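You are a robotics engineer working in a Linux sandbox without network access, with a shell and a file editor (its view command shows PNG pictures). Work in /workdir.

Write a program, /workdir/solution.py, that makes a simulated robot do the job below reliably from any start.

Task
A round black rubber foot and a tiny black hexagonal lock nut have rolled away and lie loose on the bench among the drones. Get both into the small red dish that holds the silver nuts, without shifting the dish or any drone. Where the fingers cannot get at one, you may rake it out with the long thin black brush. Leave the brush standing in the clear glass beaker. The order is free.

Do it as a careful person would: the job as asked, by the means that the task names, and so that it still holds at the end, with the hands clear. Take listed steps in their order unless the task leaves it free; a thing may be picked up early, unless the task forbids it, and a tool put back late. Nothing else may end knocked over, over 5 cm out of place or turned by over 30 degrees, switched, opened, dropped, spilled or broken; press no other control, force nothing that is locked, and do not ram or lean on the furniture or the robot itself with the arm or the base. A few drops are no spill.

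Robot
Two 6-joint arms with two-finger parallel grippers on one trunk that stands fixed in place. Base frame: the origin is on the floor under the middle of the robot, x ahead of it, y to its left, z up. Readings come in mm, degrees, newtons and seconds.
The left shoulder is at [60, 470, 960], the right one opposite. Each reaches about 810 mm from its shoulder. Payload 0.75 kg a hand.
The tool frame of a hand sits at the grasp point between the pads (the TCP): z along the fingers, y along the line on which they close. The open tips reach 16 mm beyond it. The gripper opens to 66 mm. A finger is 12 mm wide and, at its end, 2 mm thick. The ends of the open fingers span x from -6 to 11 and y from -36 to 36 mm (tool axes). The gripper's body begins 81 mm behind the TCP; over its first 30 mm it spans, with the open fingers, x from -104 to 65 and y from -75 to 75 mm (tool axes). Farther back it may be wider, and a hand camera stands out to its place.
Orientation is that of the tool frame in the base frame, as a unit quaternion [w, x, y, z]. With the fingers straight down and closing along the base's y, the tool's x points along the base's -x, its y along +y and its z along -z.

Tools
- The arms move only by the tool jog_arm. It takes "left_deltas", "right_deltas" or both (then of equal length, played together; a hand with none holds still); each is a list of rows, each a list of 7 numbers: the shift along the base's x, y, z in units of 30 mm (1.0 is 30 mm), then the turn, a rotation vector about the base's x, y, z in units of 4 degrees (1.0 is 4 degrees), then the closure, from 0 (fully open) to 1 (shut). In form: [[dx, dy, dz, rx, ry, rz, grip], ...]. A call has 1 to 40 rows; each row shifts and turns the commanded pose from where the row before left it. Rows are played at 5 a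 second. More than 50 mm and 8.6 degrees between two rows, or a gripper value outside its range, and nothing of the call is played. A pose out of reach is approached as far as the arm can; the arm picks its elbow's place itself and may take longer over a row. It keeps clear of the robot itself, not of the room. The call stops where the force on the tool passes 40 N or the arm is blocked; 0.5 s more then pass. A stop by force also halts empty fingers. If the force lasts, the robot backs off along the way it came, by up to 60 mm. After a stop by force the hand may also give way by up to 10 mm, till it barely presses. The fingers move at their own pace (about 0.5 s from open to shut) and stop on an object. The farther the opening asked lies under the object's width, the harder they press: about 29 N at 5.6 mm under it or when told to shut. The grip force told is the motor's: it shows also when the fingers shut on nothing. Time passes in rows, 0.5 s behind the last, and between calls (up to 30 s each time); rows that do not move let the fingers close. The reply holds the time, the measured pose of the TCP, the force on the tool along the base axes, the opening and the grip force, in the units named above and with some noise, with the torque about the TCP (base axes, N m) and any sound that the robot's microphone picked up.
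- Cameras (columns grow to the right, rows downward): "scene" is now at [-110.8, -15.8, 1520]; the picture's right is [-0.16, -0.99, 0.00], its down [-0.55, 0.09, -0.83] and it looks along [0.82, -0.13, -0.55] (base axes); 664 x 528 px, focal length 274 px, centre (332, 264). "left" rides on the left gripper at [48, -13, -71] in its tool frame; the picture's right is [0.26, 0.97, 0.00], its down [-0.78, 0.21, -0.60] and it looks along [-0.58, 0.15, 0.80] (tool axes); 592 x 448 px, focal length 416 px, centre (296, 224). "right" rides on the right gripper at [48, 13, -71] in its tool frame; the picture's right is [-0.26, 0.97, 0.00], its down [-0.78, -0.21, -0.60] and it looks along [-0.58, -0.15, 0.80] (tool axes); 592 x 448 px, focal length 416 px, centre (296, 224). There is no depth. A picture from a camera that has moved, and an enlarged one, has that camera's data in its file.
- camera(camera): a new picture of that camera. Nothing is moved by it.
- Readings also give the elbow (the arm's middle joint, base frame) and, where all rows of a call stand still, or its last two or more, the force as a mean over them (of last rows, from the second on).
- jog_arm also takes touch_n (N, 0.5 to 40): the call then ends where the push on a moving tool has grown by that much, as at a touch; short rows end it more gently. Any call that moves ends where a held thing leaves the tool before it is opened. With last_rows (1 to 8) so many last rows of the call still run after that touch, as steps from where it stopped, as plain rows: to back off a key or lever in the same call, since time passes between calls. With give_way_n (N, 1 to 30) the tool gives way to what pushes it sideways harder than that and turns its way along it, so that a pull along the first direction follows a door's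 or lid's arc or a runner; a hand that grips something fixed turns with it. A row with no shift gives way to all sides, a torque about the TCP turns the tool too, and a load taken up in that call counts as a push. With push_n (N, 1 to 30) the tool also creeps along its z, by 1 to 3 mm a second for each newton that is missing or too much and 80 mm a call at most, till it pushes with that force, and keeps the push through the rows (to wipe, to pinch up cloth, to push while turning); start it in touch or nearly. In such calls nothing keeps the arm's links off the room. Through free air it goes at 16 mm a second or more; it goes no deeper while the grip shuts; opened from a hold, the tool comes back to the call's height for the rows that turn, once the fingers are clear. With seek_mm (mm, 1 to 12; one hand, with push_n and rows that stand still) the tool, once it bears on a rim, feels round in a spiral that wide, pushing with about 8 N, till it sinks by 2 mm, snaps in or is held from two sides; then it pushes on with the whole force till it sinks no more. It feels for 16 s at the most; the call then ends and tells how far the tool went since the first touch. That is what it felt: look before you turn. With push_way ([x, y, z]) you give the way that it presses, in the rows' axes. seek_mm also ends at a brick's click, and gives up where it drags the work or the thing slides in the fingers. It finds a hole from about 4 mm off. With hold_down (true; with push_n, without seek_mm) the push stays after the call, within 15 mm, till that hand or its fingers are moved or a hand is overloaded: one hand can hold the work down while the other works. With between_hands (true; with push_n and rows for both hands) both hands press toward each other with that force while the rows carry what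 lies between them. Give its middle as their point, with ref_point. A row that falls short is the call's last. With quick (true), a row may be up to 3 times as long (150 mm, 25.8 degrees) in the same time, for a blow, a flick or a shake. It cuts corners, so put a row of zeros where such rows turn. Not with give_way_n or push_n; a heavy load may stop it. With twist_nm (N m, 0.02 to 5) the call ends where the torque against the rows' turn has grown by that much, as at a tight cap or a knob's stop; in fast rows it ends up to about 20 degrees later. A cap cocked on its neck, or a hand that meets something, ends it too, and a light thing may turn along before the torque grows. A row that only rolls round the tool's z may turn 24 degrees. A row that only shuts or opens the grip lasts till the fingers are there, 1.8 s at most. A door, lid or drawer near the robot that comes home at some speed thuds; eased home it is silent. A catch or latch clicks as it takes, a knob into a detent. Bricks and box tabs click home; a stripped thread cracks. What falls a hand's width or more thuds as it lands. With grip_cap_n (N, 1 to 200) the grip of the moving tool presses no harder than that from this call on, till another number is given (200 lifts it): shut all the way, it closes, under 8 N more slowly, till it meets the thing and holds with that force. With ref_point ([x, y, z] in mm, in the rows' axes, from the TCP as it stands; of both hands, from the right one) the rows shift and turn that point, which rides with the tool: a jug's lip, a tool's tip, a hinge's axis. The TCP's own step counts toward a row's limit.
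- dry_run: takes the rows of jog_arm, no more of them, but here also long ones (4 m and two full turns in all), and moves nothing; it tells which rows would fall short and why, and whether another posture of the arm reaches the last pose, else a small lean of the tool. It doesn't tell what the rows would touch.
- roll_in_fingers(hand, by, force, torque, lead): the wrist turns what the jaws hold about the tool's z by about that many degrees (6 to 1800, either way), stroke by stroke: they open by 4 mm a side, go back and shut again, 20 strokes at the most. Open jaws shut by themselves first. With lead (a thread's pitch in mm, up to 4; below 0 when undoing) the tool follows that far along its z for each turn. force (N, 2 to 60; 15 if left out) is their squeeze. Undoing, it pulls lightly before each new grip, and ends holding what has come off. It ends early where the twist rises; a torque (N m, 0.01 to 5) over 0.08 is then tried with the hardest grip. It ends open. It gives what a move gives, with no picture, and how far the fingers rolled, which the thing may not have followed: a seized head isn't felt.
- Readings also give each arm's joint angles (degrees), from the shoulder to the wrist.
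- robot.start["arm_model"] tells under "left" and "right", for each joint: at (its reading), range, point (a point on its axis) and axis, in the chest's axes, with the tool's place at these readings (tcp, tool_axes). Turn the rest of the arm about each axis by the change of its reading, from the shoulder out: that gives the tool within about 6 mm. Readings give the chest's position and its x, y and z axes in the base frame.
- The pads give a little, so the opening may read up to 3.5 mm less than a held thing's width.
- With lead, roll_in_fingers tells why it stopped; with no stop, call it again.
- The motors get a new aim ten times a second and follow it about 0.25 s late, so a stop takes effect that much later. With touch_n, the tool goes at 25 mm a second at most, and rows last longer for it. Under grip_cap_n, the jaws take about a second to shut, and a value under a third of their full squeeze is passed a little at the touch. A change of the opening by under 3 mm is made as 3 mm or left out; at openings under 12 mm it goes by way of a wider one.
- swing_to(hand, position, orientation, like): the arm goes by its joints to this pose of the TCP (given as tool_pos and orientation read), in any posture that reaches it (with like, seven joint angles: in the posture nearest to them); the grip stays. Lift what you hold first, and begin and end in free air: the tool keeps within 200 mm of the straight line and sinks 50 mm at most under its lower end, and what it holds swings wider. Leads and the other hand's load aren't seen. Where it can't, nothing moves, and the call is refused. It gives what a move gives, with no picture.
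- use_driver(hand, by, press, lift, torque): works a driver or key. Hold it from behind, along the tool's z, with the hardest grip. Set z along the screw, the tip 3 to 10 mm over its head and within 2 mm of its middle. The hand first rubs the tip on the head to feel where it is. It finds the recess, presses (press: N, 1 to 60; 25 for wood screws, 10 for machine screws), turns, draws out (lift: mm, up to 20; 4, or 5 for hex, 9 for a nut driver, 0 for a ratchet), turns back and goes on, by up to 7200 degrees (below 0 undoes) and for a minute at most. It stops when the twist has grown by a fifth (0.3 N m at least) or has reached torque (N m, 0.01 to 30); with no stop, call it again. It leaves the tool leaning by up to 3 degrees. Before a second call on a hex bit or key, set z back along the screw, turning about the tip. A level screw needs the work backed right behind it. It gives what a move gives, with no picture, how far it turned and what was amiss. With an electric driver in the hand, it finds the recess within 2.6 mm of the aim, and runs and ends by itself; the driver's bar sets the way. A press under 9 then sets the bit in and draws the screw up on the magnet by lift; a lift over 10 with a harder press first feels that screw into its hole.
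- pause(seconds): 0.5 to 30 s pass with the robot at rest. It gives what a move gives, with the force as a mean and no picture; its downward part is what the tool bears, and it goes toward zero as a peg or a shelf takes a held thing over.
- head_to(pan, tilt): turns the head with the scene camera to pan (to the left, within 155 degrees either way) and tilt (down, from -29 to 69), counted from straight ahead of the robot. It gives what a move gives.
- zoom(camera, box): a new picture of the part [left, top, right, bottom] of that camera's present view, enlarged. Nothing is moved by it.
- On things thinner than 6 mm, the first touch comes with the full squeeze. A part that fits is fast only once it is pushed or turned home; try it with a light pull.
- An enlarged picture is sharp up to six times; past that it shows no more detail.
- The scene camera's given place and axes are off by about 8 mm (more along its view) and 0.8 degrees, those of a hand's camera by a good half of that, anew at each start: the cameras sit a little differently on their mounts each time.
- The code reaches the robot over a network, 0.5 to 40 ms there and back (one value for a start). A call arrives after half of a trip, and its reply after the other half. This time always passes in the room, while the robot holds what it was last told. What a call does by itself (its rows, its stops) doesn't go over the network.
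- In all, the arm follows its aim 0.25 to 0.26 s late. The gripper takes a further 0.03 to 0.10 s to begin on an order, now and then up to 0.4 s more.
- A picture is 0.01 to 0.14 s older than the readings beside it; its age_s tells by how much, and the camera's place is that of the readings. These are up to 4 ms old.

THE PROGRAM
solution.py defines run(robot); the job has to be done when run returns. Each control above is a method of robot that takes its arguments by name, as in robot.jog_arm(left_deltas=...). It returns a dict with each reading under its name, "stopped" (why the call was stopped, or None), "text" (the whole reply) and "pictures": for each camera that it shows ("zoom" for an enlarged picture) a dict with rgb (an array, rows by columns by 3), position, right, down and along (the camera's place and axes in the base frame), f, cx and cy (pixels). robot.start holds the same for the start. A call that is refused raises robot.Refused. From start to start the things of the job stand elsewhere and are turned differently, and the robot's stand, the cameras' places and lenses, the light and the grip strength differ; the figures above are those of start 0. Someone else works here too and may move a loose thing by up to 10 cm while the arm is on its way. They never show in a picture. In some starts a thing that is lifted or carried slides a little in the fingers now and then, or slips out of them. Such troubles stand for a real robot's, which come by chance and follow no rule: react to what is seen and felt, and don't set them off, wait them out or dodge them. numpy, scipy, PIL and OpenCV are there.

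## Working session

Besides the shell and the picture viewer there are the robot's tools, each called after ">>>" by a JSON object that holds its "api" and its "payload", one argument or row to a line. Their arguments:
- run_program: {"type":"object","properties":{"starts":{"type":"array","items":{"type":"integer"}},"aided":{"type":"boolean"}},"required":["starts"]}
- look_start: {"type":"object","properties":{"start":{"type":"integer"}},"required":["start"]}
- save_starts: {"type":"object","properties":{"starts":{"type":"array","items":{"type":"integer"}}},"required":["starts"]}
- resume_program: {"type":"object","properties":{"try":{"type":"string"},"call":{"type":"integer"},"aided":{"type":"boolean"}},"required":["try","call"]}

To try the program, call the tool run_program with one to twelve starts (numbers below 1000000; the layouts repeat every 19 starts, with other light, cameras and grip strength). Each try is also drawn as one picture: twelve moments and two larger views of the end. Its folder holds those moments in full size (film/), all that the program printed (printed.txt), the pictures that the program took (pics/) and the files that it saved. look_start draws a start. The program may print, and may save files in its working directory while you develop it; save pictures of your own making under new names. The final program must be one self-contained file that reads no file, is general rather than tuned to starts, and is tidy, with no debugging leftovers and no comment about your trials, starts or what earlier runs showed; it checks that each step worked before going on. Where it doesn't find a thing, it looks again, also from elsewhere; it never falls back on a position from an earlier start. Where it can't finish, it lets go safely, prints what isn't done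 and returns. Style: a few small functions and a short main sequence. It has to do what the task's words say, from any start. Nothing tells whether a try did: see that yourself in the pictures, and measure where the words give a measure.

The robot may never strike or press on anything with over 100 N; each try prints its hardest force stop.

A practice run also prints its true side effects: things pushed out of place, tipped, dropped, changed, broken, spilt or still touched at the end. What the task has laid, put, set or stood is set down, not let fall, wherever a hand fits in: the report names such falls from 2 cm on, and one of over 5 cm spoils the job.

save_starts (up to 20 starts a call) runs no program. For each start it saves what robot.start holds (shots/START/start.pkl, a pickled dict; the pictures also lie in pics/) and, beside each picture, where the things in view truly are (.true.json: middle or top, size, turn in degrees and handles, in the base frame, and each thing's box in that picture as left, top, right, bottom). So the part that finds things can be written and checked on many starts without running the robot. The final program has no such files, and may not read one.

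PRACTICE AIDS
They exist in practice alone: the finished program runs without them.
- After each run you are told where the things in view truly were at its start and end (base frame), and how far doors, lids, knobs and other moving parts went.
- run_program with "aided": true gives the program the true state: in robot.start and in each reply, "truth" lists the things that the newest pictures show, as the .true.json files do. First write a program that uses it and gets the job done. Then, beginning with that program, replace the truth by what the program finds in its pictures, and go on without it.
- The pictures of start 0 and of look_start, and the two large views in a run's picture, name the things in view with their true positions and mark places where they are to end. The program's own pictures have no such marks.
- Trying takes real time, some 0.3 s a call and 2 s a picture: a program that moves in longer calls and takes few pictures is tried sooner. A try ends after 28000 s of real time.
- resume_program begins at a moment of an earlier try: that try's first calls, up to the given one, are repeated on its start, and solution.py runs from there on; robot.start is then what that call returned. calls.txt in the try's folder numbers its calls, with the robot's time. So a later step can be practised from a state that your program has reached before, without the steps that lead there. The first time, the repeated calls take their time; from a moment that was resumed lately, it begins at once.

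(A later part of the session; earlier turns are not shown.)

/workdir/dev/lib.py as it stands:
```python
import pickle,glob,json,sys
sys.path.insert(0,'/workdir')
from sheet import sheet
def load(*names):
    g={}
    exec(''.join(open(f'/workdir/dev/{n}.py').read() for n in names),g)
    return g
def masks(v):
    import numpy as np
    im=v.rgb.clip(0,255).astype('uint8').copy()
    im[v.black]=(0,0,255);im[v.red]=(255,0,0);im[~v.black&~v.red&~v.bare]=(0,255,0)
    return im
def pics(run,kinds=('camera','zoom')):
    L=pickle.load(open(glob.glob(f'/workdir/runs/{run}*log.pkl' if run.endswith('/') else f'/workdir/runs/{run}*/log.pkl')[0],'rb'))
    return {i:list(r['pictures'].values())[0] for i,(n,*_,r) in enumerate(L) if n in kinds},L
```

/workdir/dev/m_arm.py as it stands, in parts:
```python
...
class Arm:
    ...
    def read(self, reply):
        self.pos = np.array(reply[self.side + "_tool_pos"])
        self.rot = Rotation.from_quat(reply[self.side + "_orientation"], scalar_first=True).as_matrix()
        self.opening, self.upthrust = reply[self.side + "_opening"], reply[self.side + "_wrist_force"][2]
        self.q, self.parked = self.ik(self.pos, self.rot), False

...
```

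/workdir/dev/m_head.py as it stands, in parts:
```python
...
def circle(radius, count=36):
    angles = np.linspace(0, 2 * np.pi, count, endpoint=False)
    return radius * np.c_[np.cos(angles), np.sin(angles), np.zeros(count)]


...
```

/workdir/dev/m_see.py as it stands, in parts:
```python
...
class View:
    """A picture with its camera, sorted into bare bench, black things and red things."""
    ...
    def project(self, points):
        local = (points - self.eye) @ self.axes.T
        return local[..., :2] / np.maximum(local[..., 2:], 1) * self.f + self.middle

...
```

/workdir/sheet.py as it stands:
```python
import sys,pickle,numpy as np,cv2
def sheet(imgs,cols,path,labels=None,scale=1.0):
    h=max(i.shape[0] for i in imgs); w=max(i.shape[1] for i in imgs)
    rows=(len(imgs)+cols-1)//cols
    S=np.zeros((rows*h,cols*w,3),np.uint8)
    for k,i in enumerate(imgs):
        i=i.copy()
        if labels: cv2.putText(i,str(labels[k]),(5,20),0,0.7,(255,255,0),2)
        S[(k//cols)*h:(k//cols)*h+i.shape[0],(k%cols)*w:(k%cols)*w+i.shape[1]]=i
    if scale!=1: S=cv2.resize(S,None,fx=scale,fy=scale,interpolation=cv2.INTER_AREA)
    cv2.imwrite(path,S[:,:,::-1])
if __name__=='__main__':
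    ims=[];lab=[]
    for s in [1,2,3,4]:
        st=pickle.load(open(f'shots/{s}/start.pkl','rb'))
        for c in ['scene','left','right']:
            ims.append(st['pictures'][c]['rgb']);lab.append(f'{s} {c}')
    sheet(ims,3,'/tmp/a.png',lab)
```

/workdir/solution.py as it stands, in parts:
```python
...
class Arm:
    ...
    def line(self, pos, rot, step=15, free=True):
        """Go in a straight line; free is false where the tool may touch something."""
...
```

```bash
cd /workdir; cat > dev/t69.py <<'EOF'
import sys,re;sys.path.insert(0,'/workdir/dev')
from lib import *
G=load('m_head','m_see','m_arm','m_job');globals().update(G)
P,L=pics('042_start99/');ims=[];ks=[]
for i in 50,51,52,64,66,68,171,284:
    v=View(P[i]);u=v.project(np.array([294.,-287,903]));im=P[i]['rgb'].copy()
    cv2.circle(im,tuple(np.rint(u).astype(int).tolist()),25,(0,255,0),1);ims.append(cv2.resize(im,(592,448)));ks.append(i);print(i,u)
sheet(ims,4,'/tmp/a.png',ks,0.8)
EOF
python dev/t69.py
```

```text
50 [1409.07795675  454.12399092]
51 [744.81877123 453.95184821]
52 [ 81.01815318 454.08256735]
64 [348.90265537  64.70805849]
66 [ 386.96399914 -116.13140027]
68 [ 247.16531271 -205.33243351]
171 [246.22074188  27.51827786]
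284 [348.61717181  65.42163904]
```

View /tmp/a.png

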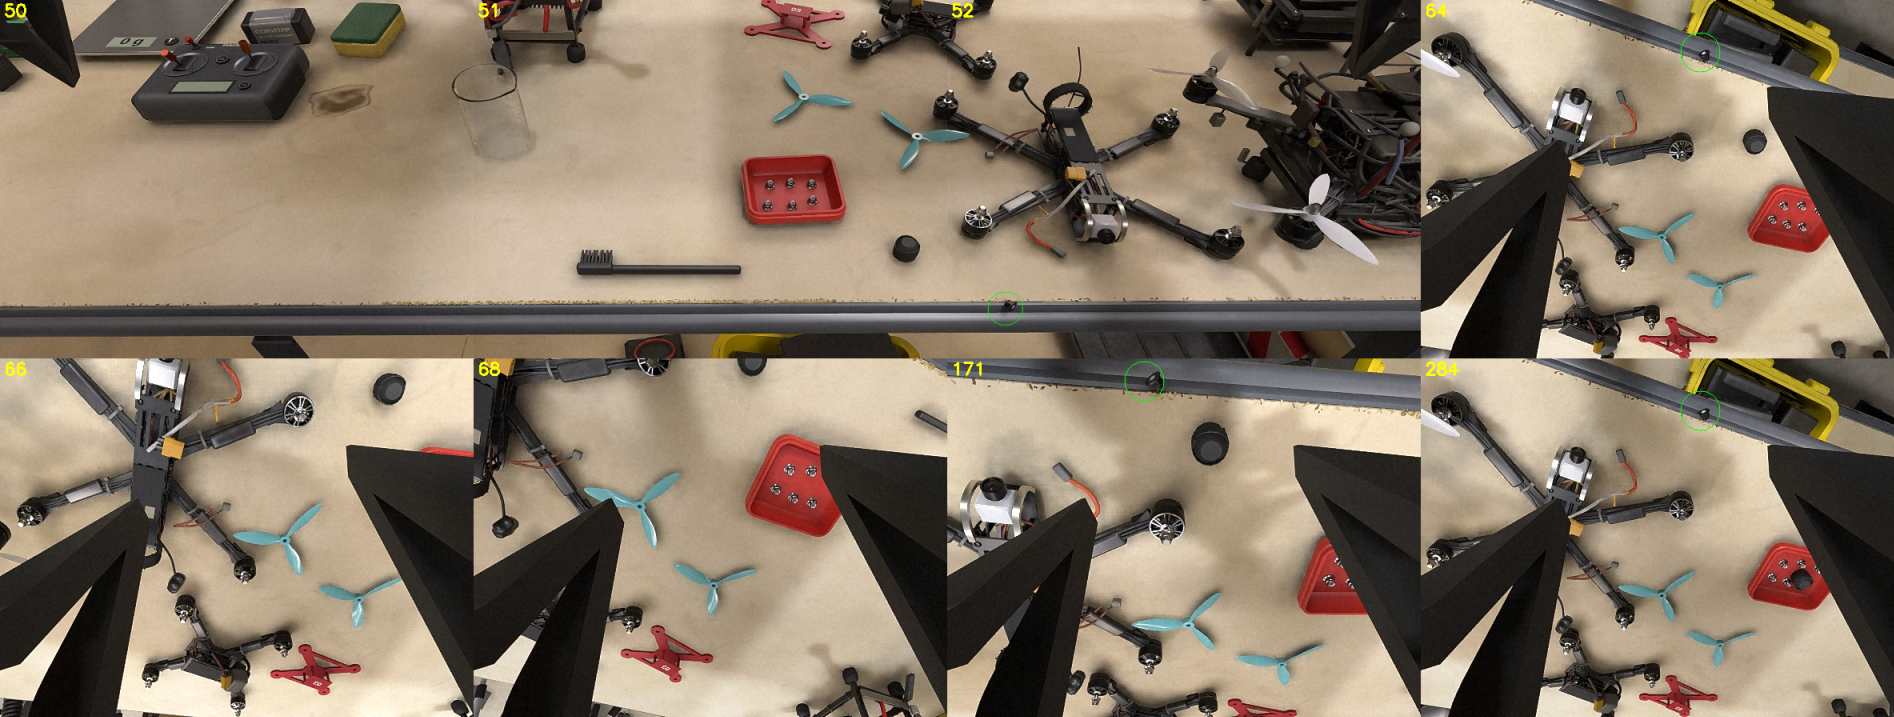

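```bash
cd /workdir; cat > dev/t70.py <<'EOF'
import sys,re;sys.path.insert(0,'/workdir/dev')
from lib import *
import numpy as np
from scipy.spatial.transform import Rotation
np.set_printoptions(suppress=True,precision=0,linewidth=200)
N={'lock nut':'lock nut','rubber foot':'rubber foot','brush':'flux brush'}
for d in sorted(glob.glob('/workdir/runs/03[3-9]*')+glob.glob('/workdir/runs/04*')):
    try: txt=open(d+'/dev.txt').read();L=pickle.load(open(d+'/log.pkl','rb'))
    except: continue
    for m in re.finditer(r'\[(\d+) \d+\] lifted (lock nut|rubber foot|brush).*\n(?:.*\n)*?\[(\d+) \d+\] letting go \2 (\S+)',txt):
        i,j=int(m.group(1)),int(m.group(3));s='left' if 'left_deltas' in L[i][1] else 'right';o=[]
        for k in range(i-1,j+1):
            r=L[k][2]
            if L[k][0]!='jog_arm': continue
            t=[t for t in r.get('truth') or [] if t['name']==N[m.group(2)]]
            if not t: continue
            rot=Rotation.from_quat(r[s+'_orientation'],scalar_first=True).as_matrix()
            o.append((k,(t[0]['centre']-np.array(r[s+'_tool_pos']))@rot,r[s+'_opening'],r[s+'_finger_force']))
        op=[x[2] for x in o]
        if not o: continue
        if max(op)-min(op)>0.5 or float(m.group(4))<2:
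            print(d[-11:],m.group(2),' '.join('%.1f/%.0f'%x[2:] for x in o[:6]),'|',o[-1][2], (L[j][2]['stopped'] or '')[:18],len(L[j][1].get(s+'_deltas',[])))
EOF
python dev/t70.py
```

```text
033_start40 lock nut 9.9/26 9.9/26 8.7/26 8.7/26 8.7/26 8.7/26 | 8.7  2
033_start51 lock nut 9.9/12 8.5/21 8.5/20 8.5/20 8.5/21 8.5/21 | 8.5  2
033_start57 lock nut 10.2/7 10.0/12 10.0/12 7.8/16 7.8/16 7.8/17 | 7.8  2
034_start40 lock nut 10.2/11 10.2/11 9.0/17 9.0/10 9.0/10 9.0/10 | 9.0  2
034_start59 brush 5.9/28 5.9/28 0.0/22 | 0.0 stopped in row 13  32
034_start61 lock nut 9.9/10 9.9/9 8.6/10 8.6/11 8.6/11 8.6/11 | 8.6  2
034_start62 lock nut 9.9/13 9.9/12 8.0/21 8.0/22 8.0/21 8.0/22 | 8.0  2
034_start63 rubber foot 20.9/25 20.9/25 20.6/24 20.2/23 20.2/23 20.2/23 | 20.2  2
034_start66 lock nut 10.2/10 10.2/10 9.5/13 9.5/13 9.5/14 9.5/14 | 9.5  2
035_start62 rubber foot 20.3/27 20.3/27 0.0/22 | 0.0 stopped in row 8 ( 10
035_start73 lock nut 9.9/17 9.9/16 0.0/14 | 0.0 stopped in row 15  19
035_start73 rubber foot 20.8/33 23.2/0 20.8/32 20.8/33 20.8/32 20.8/33 | 20.8  2
035_start78 lock nut 9.9/12 9.9/12 7.8/8 7.3/17 7.3/17 7.3/16 | 0.0 stopped in row 2 ( 2
036_start70 lock nut 10.2/10 9.9/10 7.5/19 7.5/19 7.5/19 7.5/18 | 7.5  2
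036_start87 lock nut 9.0/9 9.0/9 8.4/10 8.4/9 8.4/9 8.4/9 | 8.4  2
040_start35 lock nut 9.7/14 8.7/11 8.7/11 8.7/12 8.7/11 8.7/12 | 8.7  2
040_start63 lock nut 12.9/5 9.9/14 0.0/12 | 0.0 stopped in row 5 ( 20
040_start70 lock nut 9.5/12 9.5/12 0.0/11 | 0.0 stopped in row 9 ( 22
040_start89 lock nut 10.2/12 9.9/12 0.0/4 | 0.0 stopped in row 22  22
040_start91 lock nut 9.6/13 8.9/11 8.9/11 8.9/11 8.9/11 8.9/11 | 8.9  2
040_start92 rubber foot 21.8/21 21.8/21 20.4/22 20.0/21 20.0/22 20.0/21 | 19.9  2
040_start93 lock nut 12.0/3 9.9/17 0.0/8 | 0.0 stopped in row 4 ( 21
040_start93 lock nut 11.0/32 10.8/33 3.6/34 | 3.6  17
040_start94 lock nut 10.1/10 9.9/9 9.9/9 9.9/10 9.1/10 9.1/9 | 9.1  2
041_start70 rubber foot 20.1/26 19.0/23 19.0/23 19.0/23 19.0/23 19.0/23 | 18.7  2
042_start53 lock nut 10.8/7 9.0/11 9.0/11 9.0/11 9.0/11 9.0/11 | 9.0  2
042_start63 lock nut 9.7/15 9.0/13 8.3/12 8.3/12 8.3/12 8.3/13 | 8.3  2
042_start99 lock nut 8.7/17 8.7/17 0.0/20 | 0.0 stopped in row 5 ( 27
```

```bash
cd /workdir; cp solution.py /tmp/sol_spy.py; python - <<'EOF'
import pickle
L=pickle.load(open('/workdir/runs/042_start99/log.pkl','rb'))
rows=L[44][1]['right_deltas']
import numpy as np
print(np.round(rows[:8],2))
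open('/workdir/solution.py','w').write('''
import numpy as np
rows=%r
def show(n,r):
    t=[t for t in r.get('truth') or [] if t['name']=='lock nut']
    print(n,r['clock'],r['right_tool_pos'],r['right_opening'],r['right_finger_force'],t and (t[0]['centre'],t[0]['tilt'],t[0]['yaw']),r.get('stopped'))
def run(robot):
    show('s',robot.start)
    for i in range(3): show('p',robot.pause(seconds=3))
    for i in range(0,len(rows),9): show('m',robot.jog_arm(right_deltas=rows[i:i+9]))
'''%rows)
EOF
sed -n '40,47p' runs/042_start99/calls.txt | cut -c1-150
```

```text
[[ 0.1   0.27 -0.37 -0.31  0.37  1.28  1.  ]
 [ 0.09  0.25  0.03 -0.01 -0.06  1.23  1.  ]
 [ 0.09  0.25  0.03 -0.01 -0.06  1.23  1.  ]
 [ 0.09  0.24  0.03 -0.01 -0.07  1.23  1.  ]
 [ 0.09  0.24  0.03 -0.01 -0.07  1.23  1.  ]
 [ 0.09  0.24  0.03 -0.01 -0.07  1.23  1.  ]
 [ 0.09  0.24  0.03 -0.01 -0.07  1.23  1.  ]
 [ 0.09  0.24  0.03 -0.01 -0.07  1.23  1.  ]]
40 45.4 s camera
41 48.4 s jog_arm
42 49.3 s jog_arm
43 51.0 s jog_arm
44 54.6 s jog_arm
45 55.7 s jog_arm
46 57.2 s jog_arm
47 60.4 s jog_arm
```

>>> {"api": "resume_program", "payload": {
  "try": "042_start99",
  "call": 43,
  "aided": true
}}

```text
start 99: the program ran to its end; ended at 69 s after 6 calls; force stops 0; side effects: stray nut is still touched; picture: runs/043_start99/film.png
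truly, at the start (base frame, mm): rubber foot middle [360.0, -198.0, 911.0], turned -88.0 degrees; nut dish middle [449.0, -89.0, 911.0], turned -87.0 degrees; lock nut middle [360.0, -313.0, 904.0], turned -70.0 degrees; flux brush middle [347.0, 52.0, 906.0], turned -90.0 degrees; lab beaker middle [544.0, 247.0, 947.0], turned 72.0 degrees; propeller nut middle [391.0, -275.0, 938.0], turned -90.0 degrees; long-range drone motor middle [391.0, -275.0, 920.0], turned to 0.0 degrees (shut 0.0, open 360.0); spare nut middle [438.0, -111.0, 906.0], turned -80.0 degrees; spare nut middle [464.0, -112.0, 906.0], turned -51.0 degrees; spare nut middle [466.0, -89.0, 906.0], turned -38.0 degrees; propeller middle [532.0, -241.0, 904.0], turned 157.0 degrees; long-range drone middle [485.0, -405.0, 945.0], turned -94.0 degrees; propeller nut middle [590.0, -286.0, 938.0], turned -90.0 degrees; calibration key middle [605.0, 563.0, 945.0], slid to -0.0 (shut 0.0, open 2.0); screw-on propeller middle [323.0, -525.0, 1000.0], turned -90.0 degrees; long-range drone motor middle [590.0, -286.0, 920.0], turned to 0.0 degrees (shut 0.0, open 360.0)
truly, at the end (base frame, mm): rubber foot middle [360.0, -198.0, 911.0], turned -88.0 degrees; nut dish middle [449.0, -89.0, 911.0], turned -87.0 degrees; lock nut middle [433.0, -127.0, 983.0], turned 60.0 degrees; flux brush middle [347.0, 52.0, 906.0], turned -90.0 degrees; lab beaker middle [544.0, 247.0, 947.0], turned 72.0 degrees; spare nut middle [438.0, -111.0, 906.0], turned -80.0 degrees; spare nut middle [464.0, -112.0, 906.0], turned -51.0 degrees; spare nut middle [430.0, -88.0, 906.0], turned -63.0 degrees; spare nut middle [466.0, -89.0, 906.0], turned -38.0 degrees; spare nut middle [431.0, -62.0, 906.0], turned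 -68.0 degrees; long-range drone motor middle [391.0, -275.0, 920.0], turned to 0.0 degrees (shut 0.0, open 360.0); propeller middle [532.0, -241.0, 904.0], turned 157.0 degrees; propeller middle [613.0, -110.0, 904.0], turned 142.0 degrees; long-range drone motor middle [590.0, -286.0, 920.0], turned to 0.0 degrees (shut 0.0, open 360.0); long-range drone middle [485.0, -405.0, 945.0], turned -94.0 degrees; training drone motor middle [674.0, -354.0, 920.0], turned to -0.0 degrees (shut 0.0, open 360.0)
truly, parts that move: long-range drone motor turns from 0 (shut) to 360 (open) degrees: 0 at the start, 0 to 0 on the way, 0 at the end; calibration key slides from 0 (shut) to 2 (open) mm: -0 at the start, -0 to -0 on the way, -0 at the end; long-range drone motor turns from 0 (shut) to 360 (open) degrees: 0 at the start, 0 to 0 on the way, 0 at the end; cargo drone motor turns from 0 (shut) to 360 (open) degrees: -0 at the start, -0 to -0 on the way, -0 at the end; cargo drone motor turns from 0 (shut) to 360 (open) degrees: -0 at the start, -0 to -0 on the way, -0 at the end; long-range drone motor turns from 0 (shut) to 360 (open) degrees: 0 at the start, 0 to 0 on the way, 0 at the end; cargo drone motor turns from 0 (shut) to 360 (open) degrees: -0 at the start, -0 to -0 on the way, -0 at the end; long-range drone motor turns from 0 (shut) to 360 (open) degrees: 0 at the start, 0 to 0 on the way, 0 at the end
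s 51.0 [360.4, -315.0, 977.8] 8.7 16.3 ([359.0, -313.0, 966.0], 2, -69.0) None
p 54.6 [360.9, -314.6, 979.1] 8.7 16.8 ([360.0, -313.0, 967.0], 2, -69.0) None
p 58.1 [361.2, -314.6, 980.1] 8.7 16.3 ([360.0, -313.0, 968.0], 2, -69.0) None
p 61.6 [361.6, -314.6, 980.9] 8.7 16.2 ([360.0, -313.0, 969.0], 2, -69.0) None
m 63.9 [386.1, -249.7, 985.5] 8.0 14.1 ([384.0, -250.0, 969.0], 3, -24.0) None
m 66.2 [411.2, -184.7, 994.3] 8.0 14.0 ([409.0, -186.0, 977.0], 4, 21.0) None
m 68.6 [433.0, -124.0, 1000.6] 7.6 13.8 ([433.0, -127.0, 983.0], 6, 60.0) None
```

```bash
cd /workdir; python - <<'EOF'
s=open('/workdir/solution.py').read()
s=s[:s.index('def run')]+'''def run(robot):
    show('s',robot.start)
    for i in range(0,18,3): show('turn',robot.jog_arm(right_deltas=[[0,0,0,0,0,1.23,1]]*3))
    show('jolt',robot.jog_arm(right_deltas=[[0,0,-0.37,-0.31,0.37,0,1]]))
    for i in range(0,24,3): show('move',robot.jog_arm(right_deltas=[[0.09,0.25,0.03,0,0,0,1]]*3))
'''
open('/workdir/solution.py','w').write(s)
EOF
```

```text
(no output)
```

>>> {"api": "resume_program", "payload": {
  "try": "042_start99",
  "call": 43,
  "aided": true
}}

```text
start 99: the program ran to its end; ended at 68 s after 15 calls; force stops 0; side effects: stray nut is still touched; picture: runs/044_start99/film.png
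truly, at the start (base frame, mm): rubber foot middle [360.0, -198.0, 911.0], turned -88.0 degrees; nut dish middle [449.0, -89.0, 911.0], turned -87.0 degrees; lock nut middle [360.0, -313.0, 904.0], turned -70.0 degrees; flux brush middle [347.0, 52.0, 906.0], turned -90.0 degrees; lab beaker middle [544.0, 247.0, 947.0], turned 72.0 degrees; propeller nut middle [391.0, -275.0, 938.0], turned -90.0 degrees; long-range drone motor middle [391.0, -275.0, 920.0], turned to 0.0 degrees (shut 0.0, open 360.0); spare nut middle [438.0, -111.0, 906.0], turned -80.0 degrees; spare nut middle [464.0, -112.0, 906.0], turned -51.0 degrees; spare nut middle [466.0, -89.0, 906.0], turned -38.0 degrees; propeller middle [532.0, -241.0, 904.0], turned 157.0 degrees; long-range drone middle [485.0, -405.0, 945.0], turned -94.0 degrees; propeller nut middle [590.0, -286.0, 938.0], turned -90.0 degrees; calibration key middle [605.0, 563.0, 945.0], slid to -0.0 (shut 0.0, open 2.0); screw-on propeller middle [323.0, -525.0, 1000.0], turned -90.0 degrees; long-range drone motor middle [590.0, -286.0, 920.0], turned to 0.0 degrees (shut 0.0, open 360.0)
truly, at the end (base frame, mm): rubber foot middle [360.0, -198.0, 911.0], turned -88.0 degrees; nut dish middle [449.0, -89.0, 911.0], turned -87.0 degrees; lock nut middle [424.0, -140.0, 985.0], turned 21.0 degrees; flux brush middle [347.0, 52.0, 906.0], turned -90.0 degrees; lab beaker middle [544.0, 247.0, 947.0], turned 72.0 degrees; spare nut middle [438.0, -111.0, 906.0], turned -80.0 degrees; spare nut middle [430.0, -88.0, 906.0], turned -63.0 degrees; spare nut middle [431.0, -62.0, 906.0], turned -68.0 degrees; spare nut middle [463.0, -66.0, 906.0], turned -71.0 degrees; long-range drone motor middle [391.0, -275.0, 920.0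], turned to 0.0 degrees (shut 0.0, open 360.0); propeller middle [532.0, -241.0, 904.0], turned 157.0 degrees; propeller middle [613.0, -110.0, 904.0], turned 142.0 degrees; long-range drone motor middle [590.0, -286.0, 920.0], turned to 0.0 degrees (shut 0.0, open 360.0); long-range drone middle [485.0, -405.0, 945.0], turned -94.0 degrees; training drone motor middle [674.0, -354.0, 920.0], turned to -0.0 degrees (shut 0.0, open 360.0); 16 V power supply middle [380.0, -163.0, 661.0], turned -74.0 degrees
truly, parts that move: long-range drone motor turns from 0 (shut) to 360 (open) degrees: 0 at the start, 0 to 0 on the way, 0 at the end; calibration key slides from 0 (shut) to 2 (open) mm: -0 at the start, -0 to -0 on the way, -0 at the end; long-range drone motor turns from 0 (shut) to 360 (open) degrees: 0 at the start, 0 to 0 on the way, 0 at the end; long-range drone motor turns from 0 (shut) to 360 (open) degrees: 0 at the start, 0 to 0 on the way, 0 at the end; cargo drone motor turns from 0 (shut) to 360 (open) degrees: -0 at the start, -0 to -0 on the way, -0 at the end; training drone motor turns from 0 (shut) to 360 (open) degrees: -0 at the start, -0 to -0 on the way, -0 at the end; training drone motor turns from 0 (shut) to 360 (open) degrees: -0 at the start, -0 to -0 on the way, -0 at the end; training drone motor turns from 0 (shut) to 360 (open) degrees: -0 at the start, -0 to -0 on the way, -0 at the end
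s 51.0 [360.4, -315.0, 977.8] 8.7 16.3 ([359.0, -313.0, 966.0], 2, -69.0) None
turn 52.2 [360.9, -315.1, 979.4] 8.7 16.6 ([359.0, -313.0, 967.0], 2, -55.0) None
turn 53.3 [360.3, -314.9, 980.2] 8.7 16.2 ([358.0, -313.0, 968.0], 2, -40.0) None
turn 54.4 [361.0, -315.2, 983.1] 8.7 16.3 ([358.0, -314.0, 971.0], 2, -25.0) None
turn 55.8 [360.4, -314.6, 984.2] 8.7 16.8 ([357.0, -314.0, 972.0], 2, -10.0) None
turn 56.9 [360.3, -314.6, 986.5] 8.7 16.7 ([357.0, -315.0, 974.0], 2, 4.0) None
turn 58.0 [360.0, -314.5, 988.7] 8.7 16.9 ([357.0, -316.0, 977.0], 2, 19.0) None
jolt 58.7 [361.0, -315.9, 978.7] 8.7 16.7 ([357.0, -317.0, 967.0], 3, 19.0) None
move 59.9 [369.4, -294.8, 980.1] 8.7 17.2 ([366.0, -296.0, 968.0], 3, 19.0) None
move 61.0 [376.9, -272.2, 983.6] 8.7 17.0 ([373.0, -274.0, 972.0], 3, 19.0) None
move 62.6 [385.5, -249.0, 986.6] 9.1 9.7 ([382.0, -251.0, 975.0], 3, 21.0) None
move 63.7 [393.6, -226.7, 988.8] 9.1 9.1 ([390.0, -229.0, 977.0], 3, 21.0) None
move 64.9 [401.4, -204.3, 990.6] 9.1 9.6 ([398.0, -206.0, 979.0], 3, 21.0) None
move 66.0 [410.3, -182.3, 992.7] 9.1 9.7 ([407.0, -184.0, 981.0], 3, 21.0) None
move 67.1 [418.4, -160.2, 994.2] 9.1 10.0 ([415.0, -162.0, 982.0], 3, 21.0) None
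move 68.2 [427.3, -137.6, 996.7] 9.1 9.2 ([424.0, -140.0, 985.0], 3, 21.0) None
```

```bash
cd /workdir; cp /tmp/sol_spy.py solution.py; cat > dev/t69.py <<'EOF'
import sys,re;sys.path.insert(0,'/workdir/dev')
from lib import *
G=load('m_head','m_see','m_arm','m_job');globals().update(G)
P,L=pics('042_start99/');ims=[];ks=[]
for i in 52,64,171,173,185,190:
    v=View(P[i]);u=v.project(np.array([294.,-287,903]));im=P[i]['rgb'].copy()
    for x in range(270,320,10):
        a=v.project(np.array([[x,-310,900.],[x,-300,900.]]));cv2.line(im,*[tuple(np.rint(p).astype(int).tolist()) for p in a],(0,255,0) if x!=300 else (255,0,0),1)
    x0,y0=np.clip(u-[80,60],0,v.size-[160,120]).astype(int)
    ims.append(cv2.resize((255*(im[y0:y0+120,x0:x0+160]/255.)**0.7).astype('uint8'),(592,448),interpolation=cv2.INTER_CUBIC));ks.append(i);print(i,u)
sheet(ims,3,'/tmp/a.png',ks,0.9)
EOF
python dev/t69.py
```

```text
52 [ 81.01815318 454.08256735]
64 [348.90265537  64.70805849]
171 [246.22074188  27.51827786]
173 [175.12279856  10.72709972]
185 [ 66.8839679  -15.57900075]
190 [82.65045913 -4.93148316]
```

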